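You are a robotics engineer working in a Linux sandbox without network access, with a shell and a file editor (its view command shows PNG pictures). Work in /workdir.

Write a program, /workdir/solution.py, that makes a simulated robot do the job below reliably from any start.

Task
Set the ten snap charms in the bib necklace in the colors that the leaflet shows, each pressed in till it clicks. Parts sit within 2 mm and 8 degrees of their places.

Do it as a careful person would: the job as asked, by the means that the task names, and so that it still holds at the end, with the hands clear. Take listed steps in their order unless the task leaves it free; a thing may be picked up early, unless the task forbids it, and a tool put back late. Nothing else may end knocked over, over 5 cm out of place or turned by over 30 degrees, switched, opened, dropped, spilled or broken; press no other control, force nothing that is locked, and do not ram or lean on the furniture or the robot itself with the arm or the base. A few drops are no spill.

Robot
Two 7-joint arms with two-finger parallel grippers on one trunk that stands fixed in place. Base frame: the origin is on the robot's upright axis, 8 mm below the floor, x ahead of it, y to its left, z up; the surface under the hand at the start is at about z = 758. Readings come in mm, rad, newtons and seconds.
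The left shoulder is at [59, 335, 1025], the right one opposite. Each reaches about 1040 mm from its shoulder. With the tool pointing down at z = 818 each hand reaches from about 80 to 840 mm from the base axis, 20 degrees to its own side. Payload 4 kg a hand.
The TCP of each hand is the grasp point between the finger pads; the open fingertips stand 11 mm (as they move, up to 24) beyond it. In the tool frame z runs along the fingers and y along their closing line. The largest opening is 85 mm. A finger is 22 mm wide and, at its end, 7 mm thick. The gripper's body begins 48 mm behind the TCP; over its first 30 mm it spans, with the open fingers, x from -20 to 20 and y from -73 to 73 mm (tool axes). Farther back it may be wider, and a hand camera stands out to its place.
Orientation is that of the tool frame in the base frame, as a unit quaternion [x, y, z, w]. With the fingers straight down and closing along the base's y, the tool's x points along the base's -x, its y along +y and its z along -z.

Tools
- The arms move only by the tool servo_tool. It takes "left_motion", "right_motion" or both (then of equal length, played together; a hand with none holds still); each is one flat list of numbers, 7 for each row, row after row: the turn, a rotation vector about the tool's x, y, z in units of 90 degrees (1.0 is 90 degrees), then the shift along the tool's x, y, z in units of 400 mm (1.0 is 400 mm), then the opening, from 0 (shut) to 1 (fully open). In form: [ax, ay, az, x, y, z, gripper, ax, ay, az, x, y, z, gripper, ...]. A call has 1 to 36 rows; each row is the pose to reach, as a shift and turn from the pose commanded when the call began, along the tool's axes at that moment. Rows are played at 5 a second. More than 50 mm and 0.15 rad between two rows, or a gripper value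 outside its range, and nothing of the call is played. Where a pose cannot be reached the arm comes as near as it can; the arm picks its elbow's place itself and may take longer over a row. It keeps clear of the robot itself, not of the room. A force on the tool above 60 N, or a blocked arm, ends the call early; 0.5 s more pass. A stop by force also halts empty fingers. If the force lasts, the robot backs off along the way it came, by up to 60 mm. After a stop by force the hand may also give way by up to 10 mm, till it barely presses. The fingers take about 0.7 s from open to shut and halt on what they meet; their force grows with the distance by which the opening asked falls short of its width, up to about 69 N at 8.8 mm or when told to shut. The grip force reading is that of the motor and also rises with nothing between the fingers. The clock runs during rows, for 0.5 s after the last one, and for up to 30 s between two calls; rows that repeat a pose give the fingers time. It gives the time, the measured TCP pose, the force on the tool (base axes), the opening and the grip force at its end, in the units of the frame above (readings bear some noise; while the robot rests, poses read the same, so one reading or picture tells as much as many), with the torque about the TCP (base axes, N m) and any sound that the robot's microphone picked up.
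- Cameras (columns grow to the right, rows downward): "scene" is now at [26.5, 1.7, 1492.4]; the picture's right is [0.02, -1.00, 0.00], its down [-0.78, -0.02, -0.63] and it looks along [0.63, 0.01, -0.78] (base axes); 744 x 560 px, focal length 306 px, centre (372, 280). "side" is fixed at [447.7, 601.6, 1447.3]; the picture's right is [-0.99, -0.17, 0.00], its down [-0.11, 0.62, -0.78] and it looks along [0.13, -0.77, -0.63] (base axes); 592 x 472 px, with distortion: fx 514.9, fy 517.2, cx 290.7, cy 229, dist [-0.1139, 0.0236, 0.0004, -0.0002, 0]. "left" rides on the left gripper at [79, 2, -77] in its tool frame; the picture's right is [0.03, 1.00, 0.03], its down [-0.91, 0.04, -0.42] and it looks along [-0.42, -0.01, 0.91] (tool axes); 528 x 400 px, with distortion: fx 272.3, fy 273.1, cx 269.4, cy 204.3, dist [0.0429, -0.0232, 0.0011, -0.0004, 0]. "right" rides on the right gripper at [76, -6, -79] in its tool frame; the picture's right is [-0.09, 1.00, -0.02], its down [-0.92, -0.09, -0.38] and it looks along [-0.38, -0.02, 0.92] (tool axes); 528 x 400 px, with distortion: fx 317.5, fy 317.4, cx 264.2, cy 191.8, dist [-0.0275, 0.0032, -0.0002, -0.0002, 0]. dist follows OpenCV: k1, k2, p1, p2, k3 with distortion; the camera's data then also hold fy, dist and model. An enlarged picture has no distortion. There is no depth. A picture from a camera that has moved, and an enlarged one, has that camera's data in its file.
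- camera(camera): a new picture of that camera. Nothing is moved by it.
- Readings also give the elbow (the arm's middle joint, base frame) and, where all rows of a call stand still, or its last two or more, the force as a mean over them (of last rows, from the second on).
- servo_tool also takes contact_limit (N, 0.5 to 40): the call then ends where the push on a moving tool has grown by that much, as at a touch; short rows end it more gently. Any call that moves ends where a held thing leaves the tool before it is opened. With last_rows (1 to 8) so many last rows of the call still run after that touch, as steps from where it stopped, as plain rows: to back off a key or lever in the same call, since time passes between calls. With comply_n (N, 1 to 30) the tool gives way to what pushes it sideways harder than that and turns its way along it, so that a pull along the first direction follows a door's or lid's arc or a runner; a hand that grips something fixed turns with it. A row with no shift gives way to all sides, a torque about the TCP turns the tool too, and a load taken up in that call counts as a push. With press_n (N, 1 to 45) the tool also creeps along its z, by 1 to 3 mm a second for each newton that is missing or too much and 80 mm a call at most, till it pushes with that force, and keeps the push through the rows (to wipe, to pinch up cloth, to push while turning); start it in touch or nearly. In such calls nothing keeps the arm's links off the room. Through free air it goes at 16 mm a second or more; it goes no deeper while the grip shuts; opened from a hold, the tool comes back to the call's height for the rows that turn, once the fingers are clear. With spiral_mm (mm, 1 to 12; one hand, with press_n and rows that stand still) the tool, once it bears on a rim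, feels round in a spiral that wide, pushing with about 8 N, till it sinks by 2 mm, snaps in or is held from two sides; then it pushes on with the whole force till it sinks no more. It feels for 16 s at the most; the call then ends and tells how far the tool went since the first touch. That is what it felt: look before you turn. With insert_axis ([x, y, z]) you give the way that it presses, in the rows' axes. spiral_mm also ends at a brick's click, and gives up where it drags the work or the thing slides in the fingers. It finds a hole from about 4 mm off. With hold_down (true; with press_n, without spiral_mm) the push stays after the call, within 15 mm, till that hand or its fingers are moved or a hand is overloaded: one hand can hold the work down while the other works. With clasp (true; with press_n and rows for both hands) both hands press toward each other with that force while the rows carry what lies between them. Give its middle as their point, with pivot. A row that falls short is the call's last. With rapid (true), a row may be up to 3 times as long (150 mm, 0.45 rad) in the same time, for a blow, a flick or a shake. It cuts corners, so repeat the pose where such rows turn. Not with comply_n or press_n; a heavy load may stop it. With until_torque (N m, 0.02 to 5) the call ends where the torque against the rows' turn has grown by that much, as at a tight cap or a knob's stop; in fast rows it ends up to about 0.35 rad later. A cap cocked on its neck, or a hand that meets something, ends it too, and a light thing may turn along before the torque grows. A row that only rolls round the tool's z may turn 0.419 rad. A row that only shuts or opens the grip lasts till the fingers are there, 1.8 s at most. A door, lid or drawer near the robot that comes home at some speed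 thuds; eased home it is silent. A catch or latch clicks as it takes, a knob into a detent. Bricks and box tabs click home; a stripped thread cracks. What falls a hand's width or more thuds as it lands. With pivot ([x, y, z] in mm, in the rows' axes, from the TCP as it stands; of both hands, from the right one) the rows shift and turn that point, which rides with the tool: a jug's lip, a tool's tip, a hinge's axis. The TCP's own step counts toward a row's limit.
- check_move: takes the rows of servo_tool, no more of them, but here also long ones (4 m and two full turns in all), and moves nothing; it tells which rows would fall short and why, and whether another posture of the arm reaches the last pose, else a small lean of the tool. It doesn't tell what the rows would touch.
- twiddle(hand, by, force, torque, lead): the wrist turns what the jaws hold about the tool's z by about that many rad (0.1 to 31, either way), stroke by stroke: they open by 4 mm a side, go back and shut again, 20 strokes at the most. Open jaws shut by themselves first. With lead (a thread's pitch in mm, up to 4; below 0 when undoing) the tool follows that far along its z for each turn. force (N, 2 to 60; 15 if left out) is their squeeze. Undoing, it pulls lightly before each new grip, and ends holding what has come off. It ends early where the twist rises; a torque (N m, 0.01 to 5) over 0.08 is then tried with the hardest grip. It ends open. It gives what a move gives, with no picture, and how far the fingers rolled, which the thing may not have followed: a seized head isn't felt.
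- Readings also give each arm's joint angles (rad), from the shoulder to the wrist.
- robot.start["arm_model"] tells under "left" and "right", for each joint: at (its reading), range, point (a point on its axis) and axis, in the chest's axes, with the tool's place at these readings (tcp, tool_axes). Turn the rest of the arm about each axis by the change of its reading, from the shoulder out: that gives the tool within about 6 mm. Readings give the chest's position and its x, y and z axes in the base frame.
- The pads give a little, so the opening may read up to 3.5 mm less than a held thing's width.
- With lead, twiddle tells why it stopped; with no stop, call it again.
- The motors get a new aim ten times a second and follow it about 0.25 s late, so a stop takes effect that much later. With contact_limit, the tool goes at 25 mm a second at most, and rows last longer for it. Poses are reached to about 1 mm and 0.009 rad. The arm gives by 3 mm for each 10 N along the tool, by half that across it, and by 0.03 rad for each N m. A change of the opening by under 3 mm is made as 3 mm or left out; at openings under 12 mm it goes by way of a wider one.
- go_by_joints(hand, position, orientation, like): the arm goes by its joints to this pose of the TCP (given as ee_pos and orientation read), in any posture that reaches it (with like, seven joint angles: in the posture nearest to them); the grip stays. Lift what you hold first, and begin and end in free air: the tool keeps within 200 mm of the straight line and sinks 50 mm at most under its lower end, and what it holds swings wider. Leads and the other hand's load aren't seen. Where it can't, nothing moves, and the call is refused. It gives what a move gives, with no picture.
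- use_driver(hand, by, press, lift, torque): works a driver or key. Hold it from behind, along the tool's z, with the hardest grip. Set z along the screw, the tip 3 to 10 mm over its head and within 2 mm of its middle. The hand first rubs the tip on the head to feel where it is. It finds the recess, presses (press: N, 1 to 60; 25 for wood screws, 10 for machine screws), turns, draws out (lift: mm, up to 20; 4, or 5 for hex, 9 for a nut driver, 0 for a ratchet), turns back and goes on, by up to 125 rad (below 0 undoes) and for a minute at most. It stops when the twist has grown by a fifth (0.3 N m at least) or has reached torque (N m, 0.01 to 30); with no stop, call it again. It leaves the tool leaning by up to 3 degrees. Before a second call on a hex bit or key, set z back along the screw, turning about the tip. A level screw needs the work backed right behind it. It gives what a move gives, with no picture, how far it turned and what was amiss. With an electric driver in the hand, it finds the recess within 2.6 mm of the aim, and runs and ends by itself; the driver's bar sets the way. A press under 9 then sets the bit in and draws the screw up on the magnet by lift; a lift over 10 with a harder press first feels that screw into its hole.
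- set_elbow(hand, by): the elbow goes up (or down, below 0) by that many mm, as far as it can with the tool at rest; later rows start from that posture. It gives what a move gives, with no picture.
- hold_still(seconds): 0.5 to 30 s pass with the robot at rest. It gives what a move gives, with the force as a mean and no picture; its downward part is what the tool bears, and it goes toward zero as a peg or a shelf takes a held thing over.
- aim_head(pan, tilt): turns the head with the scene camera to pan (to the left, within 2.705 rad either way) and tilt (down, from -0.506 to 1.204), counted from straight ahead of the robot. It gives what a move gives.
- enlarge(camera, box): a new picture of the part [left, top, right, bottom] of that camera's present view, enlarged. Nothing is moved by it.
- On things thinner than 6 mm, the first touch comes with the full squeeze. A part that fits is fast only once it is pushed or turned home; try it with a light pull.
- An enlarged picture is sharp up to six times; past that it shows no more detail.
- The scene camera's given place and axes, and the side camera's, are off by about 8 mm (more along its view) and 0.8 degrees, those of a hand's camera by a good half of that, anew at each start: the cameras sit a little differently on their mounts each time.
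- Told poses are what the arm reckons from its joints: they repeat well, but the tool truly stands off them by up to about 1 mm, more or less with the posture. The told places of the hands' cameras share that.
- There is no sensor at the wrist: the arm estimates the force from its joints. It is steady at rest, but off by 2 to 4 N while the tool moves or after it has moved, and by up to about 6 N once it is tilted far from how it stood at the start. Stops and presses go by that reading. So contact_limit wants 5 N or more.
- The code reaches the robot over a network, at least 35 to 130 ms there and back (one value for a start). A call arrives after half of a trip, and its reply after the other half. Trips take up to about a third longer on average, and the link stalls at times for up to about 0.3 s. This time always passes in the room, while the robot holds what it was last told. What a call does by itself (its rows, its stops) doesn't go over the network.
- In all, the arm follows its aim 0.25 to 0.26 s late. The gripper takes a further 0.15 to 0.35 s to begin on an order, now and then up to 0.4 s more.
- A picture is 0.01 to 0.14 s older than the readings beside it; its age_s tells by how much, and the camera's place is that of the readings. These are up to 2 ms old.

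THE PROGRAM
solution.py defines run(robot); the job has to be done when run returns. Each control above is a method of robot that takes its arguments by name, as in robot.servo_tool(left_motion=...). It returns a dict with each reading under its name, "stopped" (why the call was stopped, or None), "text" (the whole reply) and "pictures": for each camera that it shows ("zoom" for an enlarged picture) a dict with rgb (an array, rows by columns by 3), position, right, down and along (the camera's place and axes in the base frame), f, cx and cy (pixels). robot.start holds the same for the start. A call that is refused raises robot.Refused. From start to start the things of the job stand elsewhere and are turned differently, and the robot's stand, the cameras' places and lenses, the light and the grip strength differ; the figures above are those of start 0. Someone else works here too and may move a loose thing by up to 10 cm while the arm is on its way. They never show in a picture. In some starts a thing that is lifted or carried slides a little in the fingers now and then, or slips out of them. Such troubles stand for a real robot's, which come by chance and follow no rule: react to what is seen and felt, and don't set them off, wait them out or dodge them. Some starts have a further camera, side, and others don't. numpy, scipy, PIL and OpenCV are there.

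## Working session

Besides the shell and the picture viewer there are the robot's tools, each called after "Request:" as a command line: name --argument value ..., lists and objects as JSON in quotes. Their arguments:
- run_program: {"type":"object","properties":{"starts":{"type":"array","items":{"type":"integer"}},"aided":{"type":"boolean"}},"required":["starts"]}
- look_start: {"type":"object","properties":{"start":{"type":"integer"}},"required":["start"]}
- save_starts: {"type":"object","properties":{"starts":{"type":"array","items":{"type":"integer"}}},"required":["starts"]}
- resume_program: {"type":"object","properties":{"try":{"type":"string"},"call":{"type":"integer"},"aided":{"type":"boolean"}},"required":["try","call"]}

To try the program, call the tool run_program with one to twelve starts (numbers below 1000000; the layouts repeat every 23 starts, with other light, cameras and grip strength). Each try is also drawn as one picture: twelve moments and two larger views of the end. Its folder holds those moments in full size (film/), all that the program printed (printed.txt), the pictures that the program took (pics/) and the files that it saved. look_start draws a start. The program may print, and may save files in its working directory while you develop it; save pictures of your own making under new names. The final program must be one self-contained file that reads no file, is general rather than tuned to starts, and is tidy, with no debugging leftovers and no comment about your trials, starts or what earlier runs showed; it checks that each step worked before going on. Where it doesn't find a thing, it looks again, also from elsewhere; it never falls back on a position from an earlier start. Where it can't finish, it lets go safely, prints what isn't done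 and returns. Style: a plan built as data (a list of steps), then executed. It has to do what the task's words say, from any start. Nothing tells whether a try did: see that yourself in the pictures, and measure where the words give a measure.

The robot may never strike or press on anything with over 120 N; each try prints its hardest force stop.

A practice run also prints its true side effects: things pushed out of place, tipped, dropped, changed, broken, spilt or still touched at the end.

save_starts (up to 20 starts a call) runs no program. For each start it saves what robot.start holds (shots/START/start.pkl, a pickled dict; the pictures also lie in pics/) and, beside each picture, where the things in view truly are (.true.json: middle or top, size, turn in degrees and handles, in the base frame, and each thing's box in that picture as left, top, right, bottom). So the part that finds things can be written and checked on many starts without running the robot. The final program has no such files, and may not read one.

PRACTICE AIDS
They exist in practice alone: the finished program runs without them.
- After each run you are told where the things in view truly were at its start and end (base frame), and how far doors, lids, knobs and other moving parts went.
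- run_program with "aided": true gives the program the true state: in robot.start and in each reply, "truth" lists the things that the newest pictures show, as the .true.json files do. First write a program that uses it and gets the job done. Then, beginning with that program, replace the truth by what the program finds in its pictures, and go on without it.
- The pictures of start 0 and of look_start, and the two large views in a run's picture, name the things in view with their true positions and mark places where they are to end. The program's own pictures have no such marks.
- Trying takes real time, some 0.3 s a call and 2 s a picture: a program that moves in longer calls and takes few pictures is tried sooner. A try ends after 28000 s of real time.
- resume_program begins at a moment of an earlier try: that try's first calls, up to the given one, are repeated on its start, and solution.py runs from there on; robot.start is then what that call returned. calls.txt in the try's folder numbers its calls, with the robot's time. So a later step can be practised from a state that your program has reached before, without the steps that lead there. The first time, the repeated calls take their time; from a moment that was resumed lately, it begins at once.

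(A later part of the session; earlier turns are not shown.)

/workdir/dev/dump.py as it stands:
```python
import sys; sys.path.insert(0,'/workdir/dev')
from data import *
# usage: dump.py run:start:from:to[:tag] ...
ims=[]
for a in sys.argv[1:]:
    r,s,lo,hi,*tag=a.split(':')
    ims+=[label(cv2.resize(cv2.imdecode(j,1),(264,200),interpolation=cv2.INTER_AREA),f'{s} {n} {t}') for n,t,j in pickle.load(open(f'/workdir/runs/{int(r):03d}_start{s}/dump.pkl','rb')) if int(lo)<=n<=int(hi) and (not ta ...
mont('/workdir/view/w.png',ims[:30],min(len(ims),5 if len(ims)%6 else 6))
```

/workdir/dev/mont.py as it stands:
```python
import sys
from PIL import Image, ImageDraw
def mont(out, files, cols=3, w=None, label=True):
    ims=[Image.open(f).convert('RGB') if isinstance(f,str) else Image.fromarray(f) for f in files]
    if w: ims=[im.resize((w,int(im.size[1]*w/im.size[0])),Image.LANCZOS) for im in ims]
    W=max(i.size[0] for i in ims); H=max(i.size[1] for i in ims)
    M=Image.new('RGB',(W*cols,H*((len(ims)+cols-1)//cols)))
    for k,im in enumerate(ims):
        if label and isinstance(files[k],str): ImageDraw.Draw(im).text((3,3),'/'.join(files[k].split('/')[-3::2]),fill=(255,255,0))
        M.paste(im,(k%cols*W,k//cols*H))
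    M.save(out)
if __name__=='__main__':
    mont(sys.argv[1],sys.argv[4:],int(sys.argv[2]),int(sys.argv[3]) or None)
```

```bash
cd /workdir && cat parts/d_charms.py; cat dev/trace.py dev/inject.py
```

```text
# ---------------------------------------------------------------- the charms

def colour_layers(picture, wood, pixels_per_mm, keep_out=None):
    """For each family of colours, how surely each pixel belongs to it and isn't desk."""
    shade = shades(blur(picture.rgb, max(0.7, 0.2 * pixels_per_mm)))
    foreign = ramp(unlike_desk(shade, wood, 30 * pixels_per_mm, keep_out), 2.5, 5)
    return {family: share * foreign for family, share in family_shares(shade).items()}, shade


def edge_layer(shade, per_mm):
    """For each pixel, how clear an edge there is, as a vector at twice the angle of the edge."""
    smooth = blur(shade * [1, 1, 0.15], 0.15 * per_mm)
    slope = cv2.Sobel(smooth, -1, 0, 1) - 1j * cv2.Sobel(smooth, -1, 1, 0)
    power = cv2.dilate(np.sum(np.abs(slope) ** 2, -1), np.ones((int(0.8 * per_mm) | 1,) * 2, np.uint8))
    doubled = np.sum(slope ** 2, -1) / (power + 2 * np.median(power) + (0.1 / per_mm) ** 2)
    return np.float32(np.stack([doubled.real, doubled.imag], -1))


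def outlines(picture, centres, axes, scale):
    """For charms with these centres and axes, in pixels: the coloured cap's outline and the visible metal rim."""
    view = unit(picture.place - centres)
    facing = np.sum(view * axes, -1, keepdims=True)
    front = unit(view - facing * axes + 1e-6 * picture.axes[:, 0])
    half_turn = np.linspace(-1, 1, 21) * math.pi / 2
    cos, sin = np.cos(half_turn), np.sin(half_turn)
    foot = np.column_stack([cos, sin, np.ones_like(cos)]) * CAP_PROFILE[0, [0, 0, 1]]
    outward = np.stack([-facing * cos, 0 * facing - sin], -1)
    normal = np.stack([norm(outward), cos * np.sqrt(np.maximum(1 - facing ** 2, 0))], -1)
    rings = CAP_PROFILE[1:][(normal @ CAP_PROFILE[1:].T).argmax(-1)]
    dome = np.concatenate([unit(outward) * rings[..., :1], rings[..., 1:]], -1)
    arc = np.linspace(-1, 1, 37) * np.where(facing < 0, math.pi, (1 - facing ** 8) * math.pi / 2.5)
    rim = np.stack([CHARM_RADIUS * np.cos(arc), CHARM_RADIUS * np.sin(arc), 0 * arc - CHARM_HALF], -1)
    frames = scale * np.stack([front, np.cross(axes, front), axes], 1)
    cap, rim = (picture.pixel(centres[:, None] + local @ frames)
                for local in (np.concatenate([np.broadcast_to(foot, dome.shape), dome], 1), rim))
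    return np.stack([cap, (cap + np.roll(cap, -1, 1)) / 2], 2).reshape(len(centres), -1, 2), rim


class Sight:
    """A close picture of a charm, as evidence of where its coloured cap and its edges are."""

    def __init__(self, picture, near, colour, wood, scale):
        self.picture, self.scale = picture, scale
        self.per_mm = picture.per_mm(near)
        pixels = np.moveaxis(np.indices(picture.raw.shape[:2])[::-1], 0, -1)
        self.layers, self.shade = colour_layers(picture, wood, self.per_mm,
                                                keep_out=norm(pixels - picture.pixel(near)) < 16 * self.per_mm)
        glare = ramp(picture.raw.max(-1), 215, 240) * ramp(norm(self.shade[..., :2]), 0.16, 0.11)
        self.expected = (self.layers.get(family_of(colour), 0) + np.maximum(sum(self.layers.values()), glare)) / 2
        self.edges = edge_layer(self.shade, self.per_mm)
        self.believe(self.expected, 0.9)

    def believe(self, layer, softness):
        self.layer = layer
        self.evidence = Evidence((2 * layer - 1) / self.per_mm ** 2)
        sigma = softness * self.per_mm
        self.ridges = blur(self.edges, sigma) * math.hypot(1, sigma / math.hypot(0.9, 0.15 * self.per_mm))

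    def edginess(self, lines):
        """For each line, how many mm of it run along an edge."""
        steps = np.diff(lines, axis=1) @ [1, 1j] + 1e-9
        ridge = read_at(self.ridges, (lines[:, 1:] + lines[:, :-1]) / 2) @ [1, -1j]
        return np.sum((ridge * steps ** 2).real / np.abs(steps), 1) / self.per_mm

    def score(self, centres, axes):
        cap, rim = outlines(self.picture, centres, axes, self.scale)
        return self.evidence.inside(cap) + 2 * self.edginess(cap) + 2.5 * self.edginess(rim)

    def depth_inside(self, centre, axis):
        """For each pixel, how many mm it lies inside the cap's outline (below 0: outside)."""
        mask = np.zeros(self.layer.shape, np.uint8)
        cap, _ = outlines(self.picture, centre[None], axis[None], self.scale)
        cv2.fillPoly(mask, np.round(cap).astype(np.int32), 1)
        inner, outer = (np.minimum(cv2.distanceTransform(part, cv2.DIST_L2, 3), 999) for part in (mask, 1 - mask))
        return (inner - outer) / self.per_mm

    def learn(self, centre, axis):
        """Tells cap from surroundings anew, by the shades that each has in this very picture."""
        depth = self.depth_inside(centre, axis)
        cap, around = (depth > 0.3) & (blur(self.expected, self.per_mm) > 0.2), (depth < -0.7) & (depth > -6)
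        layer = self.expected
        if cap.sum() > 15 * self.per_mm ** 2 and around.any():
            cells = np.array([100, 100, 12])
            index = np.clip((self.shade - [-0.6, -0.6, 3.5]) / [0.015, 0.012, 0.3], 0, cells - 1).astype(int)
            index = np.ravel_multi_index(np.moveaxis(index, -1, 0), cells)
            counts = [np.bincount(index[part], minlength=cells.prod()).reshape(cells) / part.sum()
                      for part in (cap, around)]
            on, off = (gaussian_filter(count, 0.8) + gaussian_filter(count, (3, 3, 1.5)) for count in counts)
            layer = (on / (on + off + 1e-6)).astype(np.float32).ravel()[index]
        self.believe(layer, 0.3)

    def agreement(self, centre, axis):
        """How much there is, and could be, of the cap's colour inside its outline and of edges along the lines."""
        depth, lines = self.depth_inside(centre, axis), outlines(self.picture, centre[None], axis[None], self.scale)
        union = (depth > 0).sum() + self.layer[(depth <= 0) & (depth > -4)].sum()
        unburnt = np.float32(morph(self.picture.raw.min(-1) < 235, cv2.MORPH_DILATE, self.per_mm))
        length = sum(np.sum(norm(np.diff(line, axis=1)) * read_at(unburnt, line[:, 1:])) for line in lines)
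        return np.array([[self.layer[depth > 0].sum(), sum(self.edginess(line)[0] for line in lines)],
                         [union + 1, length / self.per_mm]])

    def refind(self, charm):
        """The charm, shifted across the line of sight to where this picture has it."""
        across = np.linalg.svd((charm.centre - self.picture.place)[None])[2][1:]

        def score(x):
            return self.score(charm.centre + x @ across, np.tile(charm.axis, (len(x), 1))) - 0.1 * np.sum(x ** 2, 1)

        shifts, _ = climb(score, np.vstack([[0, 0], 4 * circle(6)]), [1.5, 1.5], 16)
        self.learn(charm.centre + shifts[0] @ across, charm.axis)
        centre = charm.centre + climb(score, shifts[:1], [0.5, 0.5], 12)[0][0] @ across
        return Charm(charm.colour, centre, charm.axis, trust_from(self.agreement(centre, charm.axis)))


def trust_from(agreement):
    return float(np.minimum(agreement[0] / agreement[1], 1) @ [0.35, 0.65])


def fit_charm(sights, near, reach, board, holder):
    """The charm within `reach` of a place that best explains all the sights, each of which may be off by a little."""
    def own_centres(x):
        return [x[..., :3] + x[..., 6 + 2 * k:8 + 2 * k] @ sight.picture.axes[:, :2].T
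                for k, sight in enumerate(sights)]

    def afloat(centres, axes):
        return centres[:, 2] - floor_under(centres, board, holder) - board.scale * rest_height(axes[:, 2])

    def score(x):
        axes = unit(x[:, 3:6])
        steady = odds / (1 + ((angle_between(axes, UP)[:, None] - STEADY_TILTS) / 8) ** 2)
        return (sum(sight.score(centres, axes) for sight, centres in zip(sights, own_centres(x)))
                + steady.max(1) + 60 / (1 + (afloat(x[:, :3], axes) / 3.5) ** 4)
                - 0.1 * norm(x[:, :2] - near[:2]) ** 2 - 8 * np.sum(x[:, 6:] ** 2, 1))

    sights = [copy.copy(sight) for sight in sights]
    odds = 30 + np.array([20, 0, 0, 0]) / len(sights) ** 2
    places, poses = grid(near, reach, 3).reshape(-1, 3), []
    for tilt in STEADY_TILTS:
        for yaw in range(0, 360, 30 if tilt % 180 else 360):
            axes = np.tile(turn('z', yaw) @ turn('y', tilt) @ UP, (len(places), 1))
            x = np.hstack([places - np.outer(afloat(places, axes), UP), axes, np.zeros((len(axes), 2 * len(sights)))])
            poses.append(x[score(x).argmax()])
    steps = np.array([1.0] * 3 + [0.12] * 3 + [0.5] * 2 * len(sights))
    for softness in (0.9, 0.35):
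        for sight in sights:
            sight.believe(sight.expected, softness)
        poses, _ = climb(score, poses, steps * softness, 7)
    for sight, centre in zip(sights, own_centres(poses[0])):
        sight.learn(centre, unit(poses[0, 3:6]))
    pose = climb(score, poses[:8], steps / 3, 15)[0][0]
    centres, axis = own_centres(pose), unit(pose[3:6])
    trust = trust_from(sum(sight.agreement(centre, axis) for sight, centre in zip(sights, centres)))
    caps = [sight.depth_inside(centre, axis) > 0 for sight, centre in zip(sights, centres)]
    family = max(sights[0].layers, key=lambda key: sum(s.layers[key][cap].sum() for s, cap in zip(sights, caps)))
    axis = next((steady for steady in (UP, -UP) if angle_between(axis, steady) < 12), axis)
    centre = np.mean(centres, axis=0)
    lit = grid(centre + board.scale * (axis + 6 * UP), 2, 0.5)
    shade = np.median([sight.picture.sample(lit, sight.shade)[0] for sight in sights], axis=(0, 1, 2))
    return Charm(name_colour(shade, family), centre, axis, trust)


def patches(mask, smallest):
    """The pixels (column, row) of each connected patch."""
    count, labels, stats, _ = cv2.connectedComponentsWithStats(mask.astype(np.uint8))
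    for k in range(1, count):
        left, top, width, height, area = stats[k]
        if area >= smallest:
            yield np.argwhere(labels[top:top + height, left:left + width] == k)[:, ::-1] + [left, top]


def likely_spots(picture, wood, board, holder):
    """(colour, place) of each small patch of a charm's colour, then of bare metal. Touching ones are taken apart."""
    rise = board.scale * (STUD_LENGTH + CHARM_HALF)
    rough = picture.per_mm(picture.on_level(picture.size / 2, board.desk))
    layers, shade = colour_layers(picture, wood, rough)
    masks = [(family[0], morph(layer > 0.5, cv2.MORPH_OPEN, max(3, 2 * rough)), 15) for family, layer in layers.items()]
    masks.append((None, morph(norm(shade[..., :2]) < 0.1, cv2.MORPH_OPEN, 9 * rough), 100))

    def place(pixel):
        points = picture.on_level(pixel, board.desk + rise + np.arange(25.0, -1, -1)[:, None])
        return points[np.argmax(points[:, 2] - rise < floor_under(points, board, holder) + 0.5)]

    for colour, mask, smallest in masks:
        for patch in sorted(patches(mask, smallest * rough ** 2), key=len, reverse=True):
            per_mm = board.scale * picture.per_mm(place(patch.mean(0)))
            count = max(1, round(len(patch) / per_mm ** 2 / 225))
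            if count <= 3 and per_mm > 0.6 and picture.shows(patch, 2).all():
                lengthwise = patch @ np.linalg.eigh(np.cov(patch.T))[1][:, 1]
                for pixels in np.array_split(patch[np.argsort(lengthwise)], count):
                    yield colour, place(pixels.mean(0))


def spot_charms(picture, wood, scene, known):
    """The charms in a picture of the desk, besides the known ones."""
    board, found = scene.board, []
    for colour, place in likely_spots(picture, wood, board, scene.holder):
        if scene.beside_clutter(place[None])[0] > -12 and not any(charm.covers(place, 6) for charm in known):
            sight = Sight(picture.around(place, 32), place, colour, wood, board.scale)
            found.append(fit_charm([sight], place, 9, board, scene.holder))
    charms = []
    for charm in sorted(found, key=lambda charm: -charm.trust):
        if charm.trust > 0.45 and not any(other.covers(charm.centre, 13) for other in known + charms):
            charms.append(charm)
    return charms


# ---------------------------------------------------------------- the leaflet

def dots_on_dark(picture, across):
    """For each colour, which pixels have it inside a dark grey panel; `across` is a dot's largest size."""
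    rgb = blur(picture.rgb, across / 25)
    shade = shades(rgb)
    dark = (norm(shade[..., :2]) < 0.1) & (rgb.mean(-1) < 0.55 * np.percentile(rgb.mean(-1), 98))
    panel = morph(morph(dark, cv2.MORPH_CLOSE, 2 * across), cv2.MORPH_ERODE, across / 2)
    vivid = panel * ramp(norm(shade[..., :2]), 0.06, 0.12)
    misfits = [tint_misfit(shade, map(COLOURS.get, family)) for family in FAMILIES if family[0] in COLOURS]
    return [vivid * (misfit == np.min(misfits, axis=0)) for misfit in misfits], shade


def panel_places(picture):
    """Pixels where dots of all the colours stand together on a dark ground, the likeliest first."""
    across = picture.f / 50
    together = np.min([blur(layer, 1.2 * across) for layer in dots_on_dark(picture, across)[0]], axis=0)
    peaks = (together > 0.002) & (together == cv2.dilate(together, np.ones((int(4 * across),) * 2, np.uint8)))
    return sorted(np.argwhere(peaks)[:, ::-1], key=lambda pixel: -together[pixel[1], pixel[0]])


def read_panel(picture):
    """The colours, in the order of LATTICE, of a printed triangle of ten dots; None if none is in view."""
    across = picture.f / 50
    layers, shade = dots_on_dark(picture, across)
    dots = np.array([patch.mean(0) for layer in layers
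                     for patch in patches(morph(layer > 0.5, cv2.MORPH_OPEN, across / 5), (across / 4) ** 2)
                     if len(patch) < across ** 2])
    weights = (LATTICE + UP) @ np.linalg.inv((LATTICE + UP)[[0, ROWS[0] - 1, -1]])
    triangles = [weights @ [left, right, apex] for left, right, apex in itertools.permutations(dots, 3)
                 if 1 < (right[0] - left[0]) / across < 5 and 1 < (apex[1] - max(left[1], right[1])) / across < 5]
    for nodes in sorted(triangles, key=lambda nodes: norm(nodes.mean(0) - picture.size / 2)):
        gaps = np.sort(norm(nodes[:, None] - dots).min(1))
        if gaps[-2] < 0.05 * norm(nodes[0] - nodes[ROWS[0] - 1]):
            tints = np.median(read_at(shade, nodes[:, None] + across / 10 * circle(12)), axis=1)[:, :2]
            if norm(tints).min() > 0.06:
                vividness = np.median([norm(tint) / norm(COLOURS[name_colour(tint)]) for tint in tints])
                return [name_colour(tint / vividness) for tint in tints]
    return None


# ================================================================ development trace
import pickle, time, traceback
from dataclasses import asdict
_run = run
def run(robot):
    np.set_printoptions(precision=1, suppress=True, linewidth=250)
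    out = open('log.txt', 'w'); G = globals(); st = dict(t=0, n=0, truth=[], job=None, pics=0); dump = []
    def log(*a): print('%4d %5.0f' % (st['n'], st['t']), *a, file=out); out.flush()
    class Spy:
        start = robot.start; Refused = robot.Refused
        def __getattr__(self, name):
            def call(**kw):
                st['n'] += 1
                r = getattr(robot, name)(**kw)
                st['t'] = r.get('time', st['t'])
                if name == 'enlarge': st['truth'] = r.get('truth') or []; st['pics'] += 1
                if r.get('stopped'): log('  STOP', r['stopped'][:110])
                if r.get('heard'): log('  HEARD', r['heard'])
                if name == 'go_by_joints': log('  joints', kw['hand'])
                return r
            return call
    def true(c):
        ts = [t for t in st['truth'] if t['name'] == 'snap charm']
        if not ts: return ''
        t = min(ts, key=lambda t: norm(np.array(t['centre']) - c.centre))
        return 'err %s T%d' % (c.centre - 1.85 * c.axis - t['centre'], t['tilt'])
    def ch(c): return '%s %s tilt %.0f az %.0f tr %.2f' % (c.colour, c.centre, angle_between(c.axis, UP), heading(c.axis), c.trust)
    def po(p): return 'cost %.1f lean %.0f yaw %.0f side %.0f open %.0f' % (p.cost, lean_of(UP @ p.axes), heading(np.cross(UP, p.axes[:, 1])), np.degrees(np.arcsin(p.axes[2, 1])), p.opening)
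    def wrap(owner, name, after=None, before=None):
        f = owner[name] if isinstance(owner, dict) else getattr(owner, name)
        def g(*a, **k):
            if before: before(*a)
            r = f(*a, **k)
            if after: after(r, *a)
            return r
        if isinstance(owner, dict): owner[name] = g
        else:
            setattr(owner, name, g)
            for s in PLAN: s.actions = [g if x is f else x for x in s.actions]
    def keep(tag, s, c):
        im = np.ascontiguousarray(np.clip(s.picture.rgb, 0, 255).astype(np.uint8))
        o, rim = outlines(s.picture, c.centre[None], c.axis[None], s.scale)
        cv2.polylines(im, np.round(o).astype(np.int32), True, (0, 255, 0), 1); cv2.polylines(im, np.round(rim).astype(np.int32), False, (0, 0, 255), 1)
        dump.append((st['n'], tag, cv2.imencode('.jpg', im)[1]))
    def init(self, *a): Exception.__init__(self, *a); log('SETBACK', *a)
    Setback.__init__ = init
    wrap(Job, 'perform', before=lambda j, s: (st.update(job=j), log('STEP', s.aim, j.colours[s.socket] if s.socket is not None else '')))
    wrap(Job, 'survey', lambda r, j: log('survey', j.board.centre, '%.1f %.3f' % (j.board.yaw, j.board.scale), j.scene.holder and j.scene.holder.centre, ' '.join('%s%d,%d:%.2f' % (c.colour[:2], *c.centre[:2], c.trust) for c in j.scene.charms if not c.fast)))
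    wrap(Job, 'read_leaflet', lambda r, j: log('leaflet', j.colours))
    wrap(G, 'calibrate', lambda r, *a: log('calib', len(a[0]), r[0] * [1, 1, 1, 57, 57, 57], r[1].centre, '%.3f rms %.2f' % (r[1].scale, r[2])))
    wrap(Job, 'choose_charm', lambda r, j: log('choose', ch(j.charm)))
    cases = []
    def case(kind, cam, ps, **k):
        j = st['job']; cases.append(dict(kind=kind, n=st['n'], idx=[p.idx for p in ps], fix=cam.fix, gains=cam.gains, wood=cam.wood, board=asdict(j.board), holder=j.scene.holder and asdict(j.scene.holder), **k))
    def fitted(r, ss, near, *a):
        if len(ss) == 1: return
        j = st['job']; log('fit', j.arm.side, len(ss), ch(r), 'tint %.2f %.2f' % tuple(st['tint'][:2]), true(r)); [keep('fit', s, r) for s in ss]
        case('fit', j.arm.camera, [s.picture for s in ss], near=near, colour=j.charm.colour, truth=min([t for t in st['truth'] if t['name'] == 'snap charm'], key=lambda t: norm(t['centre'] - r.centre), default=None))
    wrap(G, 'name_colour', lambda r, sh, *a: st.update(tint=sh))
    wrap(G, 'fit_charm', fitted)
    wrap(Camera, 'shoot', lambda r, *a: setattr(r, 'idx', st['pics'] - 1) or setattr(r, 'truth', st['truth']))
    wrap(Scene, '__init__', lambda r, s, p, *a: st.update(wide=p))
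    wrap(Job, 'note_charms', lambda r, j, cam, p: case('spot' if cam is j.head else 'handspot', cam, [p, st['wide']], truth=[t for t in p.truth if t['name'] == 'snap charm']))
    def crashy(a):
        def g(j):
            try: return a(j)
            except (ValueError, cv2.error): log('CRASH', traceback.format_exc()[-600:]); raise
            except robot.Refused as e: log('SETBACK refused', e); raise
        return g
    wrap(Sight, 'refind', lambda r, s, c: (log('refind', r.centre - c.centre, '%.2f' % r.trust, true(r)), keep('held' if st['job'].held else 'pre', s, r)))
    wrap(Job, 'pick_up', lambda r, j: log('held', r, j.held.centre, 'lam %.0f w %.1f' % (lean_of(j.held.axis), j.arm.width - 18 * j.board.scale)), before=lambda j: st.update(show=True))
    wrap(G, 'plan_grasp', lambda r, *a: st.pop('show', None) and log('grasp', a[0].side, r[1], po(r[0]), (a[2].centre - r[0].place) @ r[0].axes, 'clear', np.sort(a[1].clearances(posed(fingers(r[0].opening), r[0].place[None], r[0].axes[None]))[:, 0])[:2]))
    wrap(G, 'plan_setting', lambda r, *a: log('seat', po(r)))
    wrap(G, 'plan_laying', lambda r, a, s, h: log('lay', po(r), r.place, 'tilt %.0f' % angle_between(r.axes @ h.axis, UP)))
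    wrap(G, 'plan_views', lambda r, *a: log('views', ['%.1f' % p.cost for p in r]))
    wrap(Job, 'lower', lambda r, j, p, rs: log('  lower', rs[-1], j.arm.place - p.raised(rs[-1]).place))
    def push0(j, p, *a): st['push'] = (p, j.arm.force, [])
    def push1(r, j, p, *a): log('push', j.socket not in j.empty, ' '.join(st.pop('push')[2]))
    wrap(Job, 'push', push1, push0)
    def play(r, a, *x):
        if 'push' in st:
            p, f, l = st['push']; l.append('%.1f/%.1f:%.0f/%.0f' % (a.place[2] - p.place[2], norm((a.place - p.place)[:2]), a.force[2] - f[2], norm((a.force - f)[:2])))
    wrap(Arm, 'play', play)
    for s in PLAN: s.actions = [crashy(a) for a in s.actions]
    t0 = time.process_time()
    try: _run(Spy())
    except Exception: log('CRASH', traceback.format_exc()); raise
    finally:
        j = st['job']
        log('END empty', j.empty, 'cpu %.0f' % (time.process_time() - t0), 'pics', st['pics'])
        ts = [t for t in st['truth'] if t['name'] == 'snap charm']
        if ts: log('TRUE', ' '.join('%.1f/%.1f/%d' % (norm((t['centre'] - j.board.sockets)[:, :2]).min(), t['centre'][2] - j.board.centre[2], t['tilt']) for t in ts))
        pickle.dump(dump, open('dump.pkl', 'wb')); pickle.dump(cases, open('cases.pkl', 'wb'))

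# development: drop charms on purpose
_play = Arm.play
_inj = dict(left=6, rng=None, job=None)
_init = Job.__init__
def _i(self, robot): _init(self, robot); _inj.update(job=self, rng=np.random.default_rng(int(abs(robot.start['left_ee_pos'][0]) * 10)))
Job.__init__ = _i
def _p(self, shift, spin=np.zeros(3), step=45.0, wait=1, **o):
    j, rng = _inj['job'], _inj['rng']
    if j.held and step == 30 and _inj['left'] and rng.random() < (0.2 if norm(shift) > 30 else 0.08):
        _inj['left'] -= 1; f = rng.random(); op = self.opening
        _play(self, shift * f, spin * f, step, 0)
        self.opening = self.width + 3; _play(self, np.zeros(3), wait=3); self.opening = op; _play(self, np.zeros(3), wait=3)
        print('DROP at', self.place, 'height', self.place[2] - j.scene.desk - 30)
    else:
        _play(self, shift, spin, step, wait, **o)
Arm.play = _p
```

```bash
cd /workdir && awk '$1>=185 && $1<=335' runs/030_start80/log.txt | cut -c1-230 | head -90; ls runs/030_start80 runs/030_start80/film
```

```text
 187   315 survey [ 574.9 -273.7  785.2] 264.9 1.013 [676.5 -66.2 771.3] pi746,12:0.98 bl665,-70:0.97 te560,-120:0.97 re587,-74:0.97 pu518,-223:0.97 ye673,-126:0.96 pi748,-132:0.90 bl767,-65:0.88 pi917,110:0.69 bl1081,94:0.50
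 187   315 choose teal [ 560.1 -120.1  769.2] tilt 0 az 0 tr 0.97
 187   315 views ['0.5', '1.0', '1.3']
 193   331 fit right 2 teal [ 559.8 -119.6  768.5] tilt 0 az 0 tr 0.99 tint -0.25 0.05 err [0.8 1.4 0.7] T0
 193   331 grasp right True cost 2.8 lean 22 yaw -17 side 0 open 27 [-8.  -0.  19.8] clear [ 4.8 13.9]
 198   338 refind [-0.3  0.1  0.1] 0.99 err [0.4 1.5 0.8] T0
 201   342   lower 0 [ 0.4 -0.2  0.2]
 203   345 held True [-8.6 -0.  20. ] lam 22 w -0.2
 203   345 seat cost 1.8 lean 22 yaw -31 side 0 open 26
 211   355 SETBACK the charm slipped out of the fingers
 218   361 survey [ 574.9 -273.7  785.2] 264.9 1.013 [676.6 -66.4 771.3] pi746,12:0.98 bl665,-70:0.97 pu518,-223:0.97 re587,-74:0.97 ye673,-126:0.95 pi748,-132:0.89 bl767,-65:0.88 bl1081,94:0.52 pi917,106:0.51 pi847,-54:0.45 te580
 218   361 choose teal [ 580.5 -291.1  788.2] tilt 180 az -180 tr 0.57
 218   361 views ['0.5', '1.2', '1.0']
 224   376 fit right 2 teal [ 582.5 -292.7  786.2] tilt 180 az -180 tr 0.39 tint 0.02 0.01 err [0.5 0.3 0.1] T165
 227   382 fit right 3 teal [ 605.4 -259.9  791. ] tilt 0 az 0 tr 0.88 tint -0.26 0.06 err [0.4 0.1 1.1] T0
 227   382 grasp right True cost 4.0 lean 12 yaw -33 side 0 open 27 [-8.6 -0.  20.2] clear [1.8 4.3]
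 230   390 refind [0.1 0.4 0.1] 0.89 err [0.4 0.5 1.2] T0
 233   394   lower 0 [-0.3 -0.1 -0. ]
 238   401 SETBACK the charm is fast in the necklace
 242   404 survey [ 575.  -274.   785.2] 264.8 1.013 [676.6 -66.2 771.3] pi746,12:0.98 bl665,-70:0.97 pu518,-223:0.97 re587,-74:0.97 ye673,-126:0.96 pi748,-132:0.90 bl767,-65:0.88 pi918,110:0.69 bl1082,94:0.51 te580,-290:0.56
 248   404 choose teal [ 580.1 -290.9  788.5] tilt 180 az -180 tr 0.56
 248   404 views ['1.2', '1.2', '0.6']
 254   425 fit left 2 teal [ 604.6 -262.   790.7] tilt 0 az 0 tr 0.86 tint -0.29 0.06 err [-0.4 -1.   0.8] T0
 254   425 grasp left True cost 4.7 lean 30 yaw -38 side 0 open 27 [-8.4  0.  20.6] clear [1.5 2.2]
 259   435 refind [0.1 0.5 0. ] 0.99 err [-0.3 -0.6  0.9] T0
 262   439   lower 0 [-0.6 -0.4 -0.1]
 269   451 SETBACK the charm is fast in the necklace
 273   455 survey [ 577.  -274.2  785.2] 265.4 1.013 [676.5 -66.2 771.3] pi746,12:0.98 bl665,-70:0.97 pu519,-224:0.97 re587,-74:0.96 ye673,-126:0.96 pi748,-132:0.89 bl767,-65:0.88 pi917,110:0.70 bl1081,94:0.50 pi839,-104:0.47 te58
 279   455 views ['0.6', '1.2', '2.2']
 286   476 views ['0.4', '0.6', '2.4']
 291   485 choose teal [ 834.2 -318.9  768.2] tilt 31 az -73 tr 0.61
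 291   485 views ['13.0', '16.5']
 301   512 fit right 2 pink [ 824.3 -312.7  767.5] tilt 31 az -11 tr 0.34 tint 0.00 0.00 err [  74.3 -179.6  -12. ] T0
 301   512 SETBACK no charm is where one was seen
 306   523   joints right
 309   523 survey [ 577.  -274.2  785.2] 265.4 1.013 [676.5 -66.3 771.3] pi746,12:0.98 bl665,-70:0.97 pu519,-224:0.97 re587,-74:0.97 ye673,-126:0.95 pi748,-132:0.90 bl767,-65:0.88 pi916,104:0.52 bl1081,94:0.49 te582,-290:0.53
 315   523 views ['1.4', '1.0', '2.9']
 323   545 views ['0.7', '1.3', '1.2']
 329   557 choose teal [ 874.4 -308.   768.5] tilt 30 az -131 tr 0.65
 329   557 views []
 329   557 SETBACK no charm is where one was seen
 333   573 survey [ 577.1 -274.3  785.2] 265.4 1.013 [676.5 -66.3 771.3] pi746,13:0.97 bl665,-70:0.97 re587,-74:0.97 pu519,-224:0.97 ye673,-126:0.96 pi748,-132:0.89 bl767,-65:0.88 pi915,125:0.72 pi916,104:0.48 pi851,-33:0.47 bl108
runs/030_start80:
calls.txt
cases.pkl
dump.pkl
film
film.png
log.txt
pics
printed.txt
solution.py

runs/030_start80/film:
00_0s.png
01_58s.png
02_113s.png
03_180s.png
04_282s.png
05_438s.png
06_690s.png
07_863s.png
08_1069s.png
09_1317s.png
10_1611s.png
11_1719s.png
```

```bash
cd /workdir && python dev/dump.py 30:80:220:260; grep -E "choose|fit|SETBACK|STEP" runs/030_start80/log.txt | awk '$1>335' | cut -c1-150 | head -120 | grep -v "purple\|yellow\|blue" | head -70
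```

```text
 363   642 fit right 2 pink [ 580.8 -204.2  792.7] tilt 31 az 76 tr 0.22 tint -0.00 -0.00 err [-29.4  21.9   3.1] T0
 368   649 fit right 3 pink [ 580.8 -204.1  792.7] tilt 31 az 74 tr 0.19 tint -0.00 -0.00 err [-29.4  22.    3.1] T0
 368   649 SETBACK no charm is where one was seen
 394   692 choose teal [ 834.3 -318.7  768.2] tilt 31 az -70 tr 0.64
 404   721 fit right 2 pink [ 844.1 -321.8  769. ] tilt 30 az 169 tr 0.21 tint 0.01 0.01 err [  96.  -189.   -10.6] T0
 404   721 SETBACK no charm is where one was seen
 433   775 choose pink [540.6 -15.1 769.1] tilt 61 az 50 tr 0.71
 441   807 fit right 3 red [543.6 -21.3 765.1] tilt 180 az -180 tr 0.05 tint 0.24 0.08 err [-45.4  52.7 -11. ] T31
 441   807 SETBACK no charm is where one was seen
 466   847 choose pink [ 479.4 -222.5  770.5] tilt 74 az 30 tr 0.63
 471   870 fit right 2 pink [ 499.7 -227.2  790.3] tilt 88 az -4 tr 0.42 tint -0.01 -0.00 err [-23.1  -1.    3.2] T29
 474   875 SETBACK no charm is where one was seen
 509   959 SETBACK the charm slipped out of the fingers
 519   964 choose pink [ 440.5 -240.5  765.8] tilt 180 az -180 tr 0.88
 524   982 fit left 2 pink [ 440.6 -242.8  763.4] tilt 180 az -180 tr 0.84 tint 0.02 0.01 err [-0.4 -0.8 -0.7] T180
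 527   990 fit left 3 pink [ 440.8 -242.6  763.7] tilt 180 az -180 tr 0.84 tint 0.01 0.01 err [-0.2 -0.6 -0.4] T180
 539  1015 SETBACK the charm slipped out of the fingers
 621  1150 STEP set the charm in socket 5 pink
 626  1155 choose pink [ 748.5 -132.3  782.7] tilt 0 az 0 tr 0.89
 633  1171 fit right 2 pink [ 749.6 -131.9  781.9] tilt 0 az 0 tr 0.83 tint 0.13 -0.08 err [0.6 1.1 2. ] T0
 657  1203 STEP set the charm in socket 6 red
 661  1206 choose red [587.7 -74.1 782.5] tilt 0 az 0 tr 0.97
 667  1222 fit right 2 red [588.1 -73.8 780.8] tilt 31 az -160 tr 0.85 tint 0.30 -0.05 err [-0.   0.5  1.3] T31
 670  1227 fit right 3 red [588.1 -73.7 780.8] tilt 32 az -160 tr 0.85 tint 0.34 -0.04 err [0.  0.7 1.3] T31
 693  1259 STEP set the charm in socket 7 pink
 698  1265 choose pink [746.4  13.  769.3] tilt 0 az 0 tr 0.98
 703  1278 fit right 2 pink [746.4  13.9 768.8] tilt 0 az 0 tr 0.91 tint 0.10 -0.08 err [0.4 0.9 0.9] T0
 854  1507 STEP set the charm in socket 2 teal
 854  1507 STEP set the charm in socket 3 teal
 876  1542 SETBACK the arm fell short of a pose
 902  1596 choose pink [540.4 -10.3 769.7] tilt 62 az 48 tr 0.66
 905  1605 SETBACK the arm fell short of a pose
 911  1610 SETBACK the necklace is not to be seen
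 936  1663 choose pink [533.1  -8.4 768.4] tilt 61 az 50 tr 0.74
 944  1685 SETBACK no charm is where one was seen
 958  1698 SETBACK the arm fell short of a pose
 958  1698 STEP set the charm in socket 5 pink
 958  1698 STEP set the charm in socket 6 red
 958  1698 STEP set the charm in socket 7 pink
 958  1698 STEP clear the hands and check the necklace 
 964  1703 SETBACK the necklace is not to be seen
 969  1705 SETBACK the necklace is not to be seen
```

View /workdir/view/w.png

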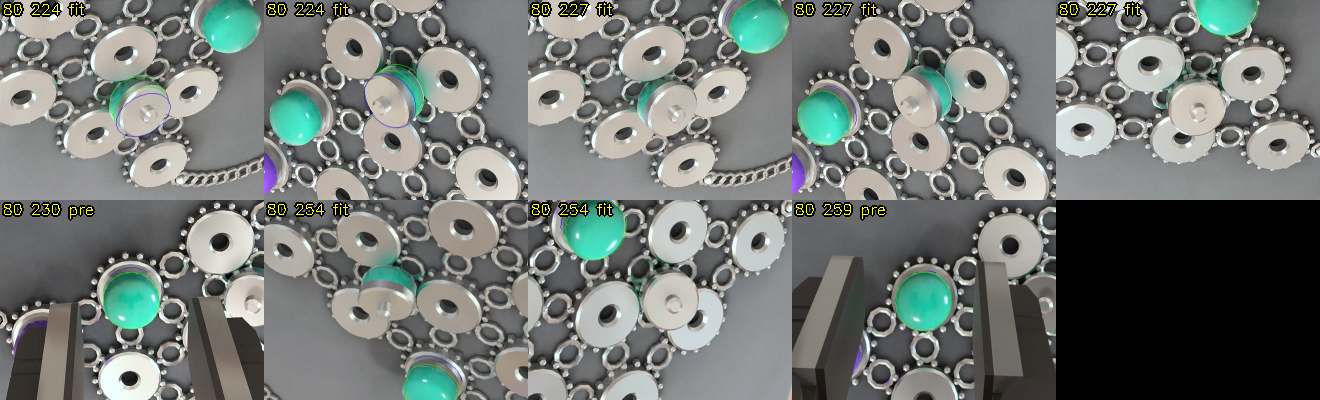

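```bash
cd /workdir && awk '$1>=854' runs/030_start80/log.txt | cut -c1-140 | head -60; cat runs/030_start80/printed.txt | tail -3; python dev/mont.py view/m.png 2 700 runs/030_start80/film/10_1611s.png runs/030_start80/film/11_1719s.png
```

```text
 854  1507 STEP set the charm in socket 1 purple
 854  1507 STEP set the charm in socket 2 teal
 854  1507 STEP set the charm in socket 3 teal
 858  1512 survey [ 577.1 -274.   785.2] 265.2 1.013 [676.5 -66.4 771.3] pi920,124:0.74 pi859,10:0.57 pi917,105:0.51 bl1085,93:0.50 pi839,-1
 864  1512 views ['0.2', '0.3', '1.1']
 871  1531 views ['0.2', '0.3', '1.0']
 876  1542 SETBACK the arm fell short of a pose
 878  1559   joints right
 881  1559 survey [ 577.1 -274.1  785.2] 265.2 1.013 [676.6 -66.4 771.3] pi916,104:0.52 bl1081,94:0.50 pi839,-105:0.48 pi848,-47:0.45
 887  1559 views ['0.2', '0.3', '1.1']
 894  1579 views ['0.2', '1.9', '1.0']
 902  1596 choose pink [540.4 -10.3 769.7] tilt 62 az 48 tr 0.66
 902  1596 views ['0.5', '0.3', '0.8']
 905  1605 SETBACK the arm fell short of a pose
 911  1610 SETBACK the necklace is not to be seen
 912  1627   joints right
 915  1627 survey [ 577.3 -273.9  785.2] 265.2 1.013 [676.5 -66.5 771.3] ye925,128:0.59 pi918,104:0.54 pi839,-105:0.47
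 921  1627 views ['0.2', '0.3', '1.1']
 928  1646 views ['0.2', '1.9', '1.0']
 936  1663 choose pink [533.1  -8.4 768.4] tilt 61 az 50 tr 0.74
 936  1663 views ['0.8', '1.0', '3.0']
 941  1678 fit right 2 yellow [545.3 -17.3 766.7] tilt 180 az -180 tr 0.07 tint 0.24 0.08 err [-64.7 209.7 -19.5] T0
 944  1685 fit right 3 yellow [545.9  -7.1 763.5] tilt 180 az -180 tr 0.04 tint 0.24 0.08 err [-64.1 219.9 -22.6] T0
 944  1685 SETBACK no charm is where one was seen
 950  1690 survey [ 577.3 -273.9  785.2] 265.2 1.013 [676.4 -66.6 771.3] re924,128:0.58 pi916,104:0.52
 956  1690 views ['0.5', '0.8', '1.4']
 958  1698 SETBACK the arm fell short of a pose
 958  1698 STEP set the charm in socket 4 purple
 958  1698 STEP set the charm in socket 5 pink
 958  1698 STEP set the charm in socket 6 red
 958  1698 STEP set the charm in socket 7 pink
 958  1698 STEP set the charm in socket 8 blue
 958  1698 STEP set the charm in socket 9 blue
 958  1698 STEP set the charm in socket 10 yellow
 958  1698 STEP clear the hands and check the necklace 
 964  1703 SETBACK the necklace is not to be seen
 969  1705 SETBACK the necklace is not to be seen
 970  1716   joints right
 973  1716 survey [ 577.2 -274.1  785.2] 265.2 1.013 [676.5 -66.5 771.3] pi916,125:0.72 bl1084,94:0.55 pi1064,92:0.52 pi916,104:0.48 pi839,-
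 974  1716 END empty [2] cpu 402 pics 339
 974  1716 TRUE 1.2/2.8/0 18.1/1.8/177 1.4/2.8/0 0.9/2.8/0 1.5/2.8/0 1.0/3.8/0 1.8/2.8/0 1.8/2.8/0 1.2/2.8/0 1.3/2.8/0
DROP at [ 586.9 -308.7  846.4] height 57.44870856061266
DROP at [606.   -5.6 819.7] height 30.748708560612727
Not done: set the charm in socket 3 (the arm fell short of a pose)
```

View /workdir/view/m.png

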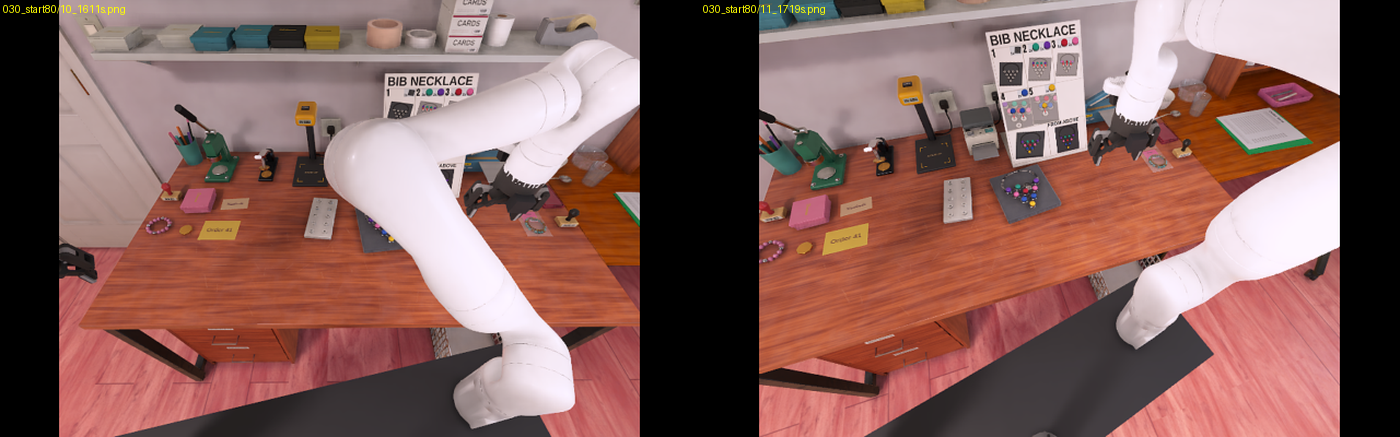

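```bash
cd /workdir && cat parts/0_doc.py parts/a_core.py
```

```text
"""Sets ten snap charms in a bib necklace, in the colours and the order that the leaflet shows.

The head's camera reads the leaflet and surveys the desk; a hand's camera measures each charm and socket.
A charm that lies on its side or upside down is turned over on a bare part of the desk first.
Lengths are in mm, angles in degrees and forces in newtons; places are in the base frame.
"""
import contextlib
import copy
import itertools
import math
from dataclasses import dataclass

import cv2
import numpy as np
from scipy.ndimage import gaussian_filter, map_coordinates
from scipy.optimize import least_squares, linear_sum_assignment
from scipy.spatial.transform import Rotation

UP = np.array([0.0, 0.0, 1.0])
UNFIT = 40.0  # the cost from which a pose is ruled out


# ---------------------------------------------------------------- geometry

def unit(v):
    return v / np.maximum(np.linalg.norm(v, axis=-1, keepdims=True), 1e-9)


def norm(v):
    return np.linalg.norm(v, axis=-1)


def turn(axis, degrees):
    return Rotation.from_euler(axis, degrees, degrees=True).as_matrix()


def heading(v):
    return math.degrees(math.atan2(v[1], v[0]))


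def angle_between(a, b):
    return np.degrees(np.arccos(np.clip(np.sum(unit(a) * unit(b), -1), -1, 1)))


def circle(count):
    angles = np.arange(count) * 2 * math.pi / count
    return np.stack([np.cos(angles), np.sin(angles)], -1)


def leaning(yaw, lean, roll=0.0):
    """Tool axes: fingers down, tipped toward `yaw` by `lean`, camera uppermost before the roll."""
    return turn('z', yaw) @ turn('y', -lean) @ np.diag([1.0, -1.0, -1.0]) @ turn('z', roll)


class Setback(Exception):
    """A step did not work out; it may be tried again after a new look."""


# ---------------------------------------------------------------- cameras

def read_at(layer, pixels, border=cv2.BORDER_CONSTANT):
    """A layer's values at a 2-d array of pixels."""
    return cv2.remap(layer, np.float32(pixels), None, cv2.INTER_LINEAR, borderMode=border)


class Picture:
    """A picture with its camera's pose, corrected by `fix` (shift and turn in the camera's axes)."""

    def __init__(self, data, fix, gains=1.0):
        self.raw = np.asarray(data['rgb'])
        self.rgb = (self.raw * gains).astype(np.float32)
        self.size = np.array(self.raw.shape[1::-1])
        self.f = data['f']
        self.middle = np.array([data['cx'], data['cy']]) - 0.5
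        self.told = np.array(data['position']), np.array([data['right'], data['down'], data['along']]).T
        self.correct(fix)

    def correct(self, fix):
        place, axes = self.told
        self.place = place + axes @ fix[:3]
        self.axes = axes @ Rotation.from_rotvec(fix[3:]).as_matrix()

    def around(self, point, margin):
        """The part of the picture that lies within `margin` mm of the point."""
        low, high = (np.clip(self.pixel(point) + reach * self.per_mm(point), 0, self.size).astype(int)
                     for reach in (-margin, margin))
        part, window = copy.copy(self), np.s_[low[1]:high[1], low[0]:high[0]]
        part.raw, part.rgb, part.size, part.middle = self.raw[window], self.rgb[window], high - low, self.middle - low
        return part

    def pixel(self, points):
        local = (points - self.place) @ self.axes
        return self.middle + self.f * local[..., :2] / np.maximum(local[..., 2:], 1.0)

    def per_mm(self, point):
        depth = max((point - self.place) @ self.axes[:, 2], 1.0)
        return float(self.f / depth * math.sqrt(norm(point - self.place) / depth))

    def ray(self, pixels):
        flat = (pixels - self.middle) / self.f
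        return unit(flat @ self.axes[:, :2].T + self.axes[:, 2])

    def on_level(self, pixels, z):
        ray = self.ray(pixels)
        return self.place + ray * (z - self.place[2]) / np.minimum(ray[..., 2:], -0.05)

    def shows(self, pixels, margin=0):
        return np.all((pixels >= margin) & (pixels <= self.size - 1 - margin), -1)

    def sample(self, points, layer=None):
        """The picture's values at a 2-d array of points, and which of them are in view."""
        pixels = self.pixel(points)
        return read_at(self.rgb if layer is None else layer, pixels, cv2.BORDER_REPLICATE), self.shows(pixels)


class Camera:
    """Takes enlarged pictures of given places. `pose` tells where the camera now is."""

    def __init__(self, robot, name, pose):
        self.robot, self.name, self.pose = robot, name, pose
        self.lens = robot.start['pictures'][name]
        self.fix = np.zeros(6)
        self.gains = np.ones(3)
        self.wood = None

    def frame(self):
        place, axes = self.pose()
        return Picture(dict(self.lens, position=place, right=axes[:, 0], down=axes[:, 1], along=axes[:, 2]), self.fix)

    def shoot(self, points, margin):
        """A picture that holds the points and `margin` mm around them, as far as the view allows."""
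        frame = self.frame()
        points = np.atleast_2d(points)
        pixels = frame.pixel(points)
        pad = margin * frame.f / np.maximum((points - frame.place) @ frame.axes[:, 2:], 1.0)
        low, high = (pixels - pad).min(0), (pixels + pad).max(0)
        size = np.floor(frame.size * np.clip(((high - low) / frame.size).max(), 1 / 6, 1))
        corner = np.clip(np.round((low + high - size) / 2), 0, frame.size - size)
        reply = self.robot.enlarge(camera=self.name, box=[int(v) for v in (*corner, *(corner + size))])
        return Picture(reply['pictures']['zoom'], self.fix, self.gains)

    def adapt(self, pictures, board):
        """Learns the camera's colour cast from the board in the first picture, and the desk's tint from all."""
        gains = white_balance(pictures[0], board)
        self.gains = self.gains * gains
        for picture in pictures:
            picture.rgb *= gains
        self.wood = desk_tint(pictures, np.append(board.centre[:2], board.desk), (170, 380))


class Head(Camera):
    def __init__(self, robot):
        super().__init__(robot, 'scene', lambda: Picture(self.lens, np.zeros(6)).told)
        pan, tilt = robot.start['head pan, tilt']
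        self.aims = itertools.cycle([(pan + 0.3, tilt - 0.1), (pan - 0.3, tilt - 0.1), (pan, tilt)])

    def aim_anew(self):
        pan, tilt = next(self.aims)
        self.robot.aim_head(pan=pan, tilt=tilt)
        self.lens = self.robot.camera(camera='scene')['pictures']['scene']


# ---------------------------------------------------------------- arms

class Kinematics:
    """The arm's model, for many poses at once."""

    EASY = np.array([0.0, 0.6, 0.0, 1.4, 0.0, 0.8, 0.0])

    def __init__(self, start, side):
        model = start['arm_model'][side]
        origin, chest = np.array(start['chest position']), np.array(start['chest axes'])
        self.at = np.array(model['at'])
        self.low, self.high = np.array(model['range']).T
        self.points = origin + np.vstack([model['point'], model['tcp']]) @ chest
        self.axes = unit(np.array(model['axis']) @ chest)
        self.tool = Rotation.from_matrix((np.array(model['tool_axes']) @ chest).T).as_matrix()

    def forward(self, joints):
        turned = np.tile(np.eye(3), (len(joints), 1, 1))
        points, axes = [np.tile(self.points[0], (len(joints), 1))], []
        for k, axis in enumerate(self.axes):
            axes.append(turned @ axis)
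            turned = turned @ Rotation.from_rotvec(np.outer(joints[:, k] - self.at[k], axis)).as_matrix()
            points.append(points[-1] + turned @ (self.points[k + 1] - self.points[k]))
        return points[-1], turned @ self.tool, np.stack(points[:-1], 1), np.stack(axes, 1)

    def solve(self, places, turns, rounds=40):
        """Joint angles, well inside their ranges, for these poses; and which poses they do reach."""
        joints = np.tile(self.EASY, (len(places), 1))
        middle, half = (self.low + self.high) / 2, (self.high - self.low) / 2
        for k in range(rounds):
            place, turned, points, axes = self.forward(joints)
            miss = np.hstack([(places - place) / 300,
                              Rotation.from_matrix(turns @ turned.transpose(0, 2, 1)).as_rotvec()])
            effect = np.concatenate([np.cross(axes, place[:, None] - points) / 300, axes], 2)
            jacobian = effect.transpose(0, 2, 1)
            inverse = effect @ np.linalg.inv(jacobian @ effect + 0.003 * np.eye(6))
            relax = -0.3 * ((joints - middle) / half) ** 3 * (k < rounds - 10)
            step = relax + (inverse @ (miss[..., None] - jacobian @ relax[..., None]))[..., 0]
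            step *= 0.4 / np.maximum(np.abs(step).max(1, keepdims=True), 0.4)
            joints = np.clip(joints + step, self.low + 0.2, self.high - 0.2)
        return joints, norm(miss) < 0.003

    def strain(self, places, turns):
        """A cost for each pose that grows as joints near their ends."""
        joints, reached = self.solve(places, turns)
        used = (2 * joints - self.low - self.high) / (self.high - self.low)
        return np.sum(6 * used ** 6 + 0.4 * used ** 2, 1) + UNFIT * ~reached


class Arm:
    def __init__(self, robot, side):
        self.robot, self.side = robot, side
        self.model = Kinematics(robot.start, side)
        self.shoulder = self.model.points[1]
        self.clicked, self.missed = False, []
        self.read(robot.start)
        self.opening = min(self.width, 85.0)
        place, axes = Picture(robot.start['pictures'][side], np.zeros(6)).told
        self.eye, eye_axes = (place - self.place) @ self.axes, self.axes.T @ axes
        self.camera = Camera(robot, side, lambda: (self.place + self.axes @ self.eye, self.axes @ eye_axes))
        outward = np.sign(self.shoulder[1])
        self.rest = self.shoulder + [290.0, 90.0 * outward, 30.0], leaning(17 * outward, 10)

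    def read(self, reply):
        self.place = np.array(reply[self.side + '_ee_pos'])
        self.axes = Rotation.from_quat(reply[self.side + '_orientation']).as_matrix()
        self.width = reply[self.side + '_grip_width']
        self.force = np.array(reply.get(self.side + '_mean force', reply[self.side + '_ft_force']))
        self.joints = np.array(reply[self.side + '_joint angles'])
        self.stopped = reply.get('stopped')
        self.clicked |= any(word in str(reply.get('heard')) for word in ('snap', 'click'))

    def bearing(self, point):
        return heading(point - self.shoulder)

    def play(self, shift, spin=np.zeros(3), step=45.0, wait=1, **options):
        """Shifts and turns the commanded pose in its own axes, then holds it for `wait` rows."""
        count = min(36 - wait, max(1, math.ceil(norm(shift) / step), math.ceil(norm(spin) / 0.14)))
        shares = [k / count for k in range(1, count + 1)] + [1.0] * wait
        rows = [float(v) for share in shares
                for v in (*(share * spin / (math.pi / 2)), *(share * shift / 400), self.opening / 85)]
        self.read(self.robot.servo_tool(**{self.side + '_motion': rows}, **options))

    def move(self, place, axes, **options):
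        """Goes straight toward the pose, reckoned from where the tool is, so that earlier errors drop out."""
        self.play((place - self.place) @ self.axes, Rotation.from_matrix(self.axes.T @ axes).as_rotvec(), **options)

    def grip(self, opening):
        self.opening = opening
        self.play(np.zeros(3), wait=5)

    def holds(self):
        return self.width > self.opening + 0.9

    def is_at(self, place, axes, within):
        twist = Rotation.from_matrix(self.axes.T @ axes).magnitude()
        return norm(place - self.place) < within and twist < max(0.015, within / 100)

    def relax(self):
        """Goes by the joints, through free air, to the pose of rest and into an easy posture."""
        place, axes = self.rest
        (joints,), _ = self.model.solve(place[None], axes[None])
        if self.is_at(place, axes, 30) and np.abs(joints - self.joints).max() < 0.6:
            return
        try:
            self.read(self.robot.go_by_joints(hand=self.side, position=place.tolist(), like=joints.tolist(),
                                              orientation=Rotation.from_matrix(axes).as_quat().tolist()))
        except self.robot.Refused:
            self.move(place, self.axes)
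```

```bash
cd /workdir && sed -n '903,914p;957,972p' runs/030_start80/calls.txt | cut -c1-260; grep -l -i "refus" runs/02[5-9]*/calls.txt runs/030*/calls.txt | head; grep -h -i "refus" runs/02[5-9]*/calls.txt runs/030*/calls.txt | cut -c1-300 | head
```

```text
903 1602.2 s servo_tool
904 1604.3 s servo_tool
905 1605.2 s servo_tool
906 1608.1 s servo_tool
907 1609.0 s servo_tool
908 1609.1 s enlarge
909 1610.5 s aim_head
910 1610.5 s camera
911 1626.9 s go_by_joints
912 1627.0 s enlarge
913 1627.1 s enlarge
914 1627.8 s enlarge
957 1700.4 s servo_tool
958 1701.4 s servo_tool
959 1701.4 s enlarge
960 1703.0 s aim_head
961 1703.0 s camera
962 1704.0 s servo_tool
963 1704.1 s enlarge
964 1705.4 s aim_head
965 1705.5 s camera
966 1716.4 s go_by_joints
967 1716.4 s enlarge
968 1716.6 s enlarge
969 1717.2 s enlarge
970 1718.5 s enlarge
```

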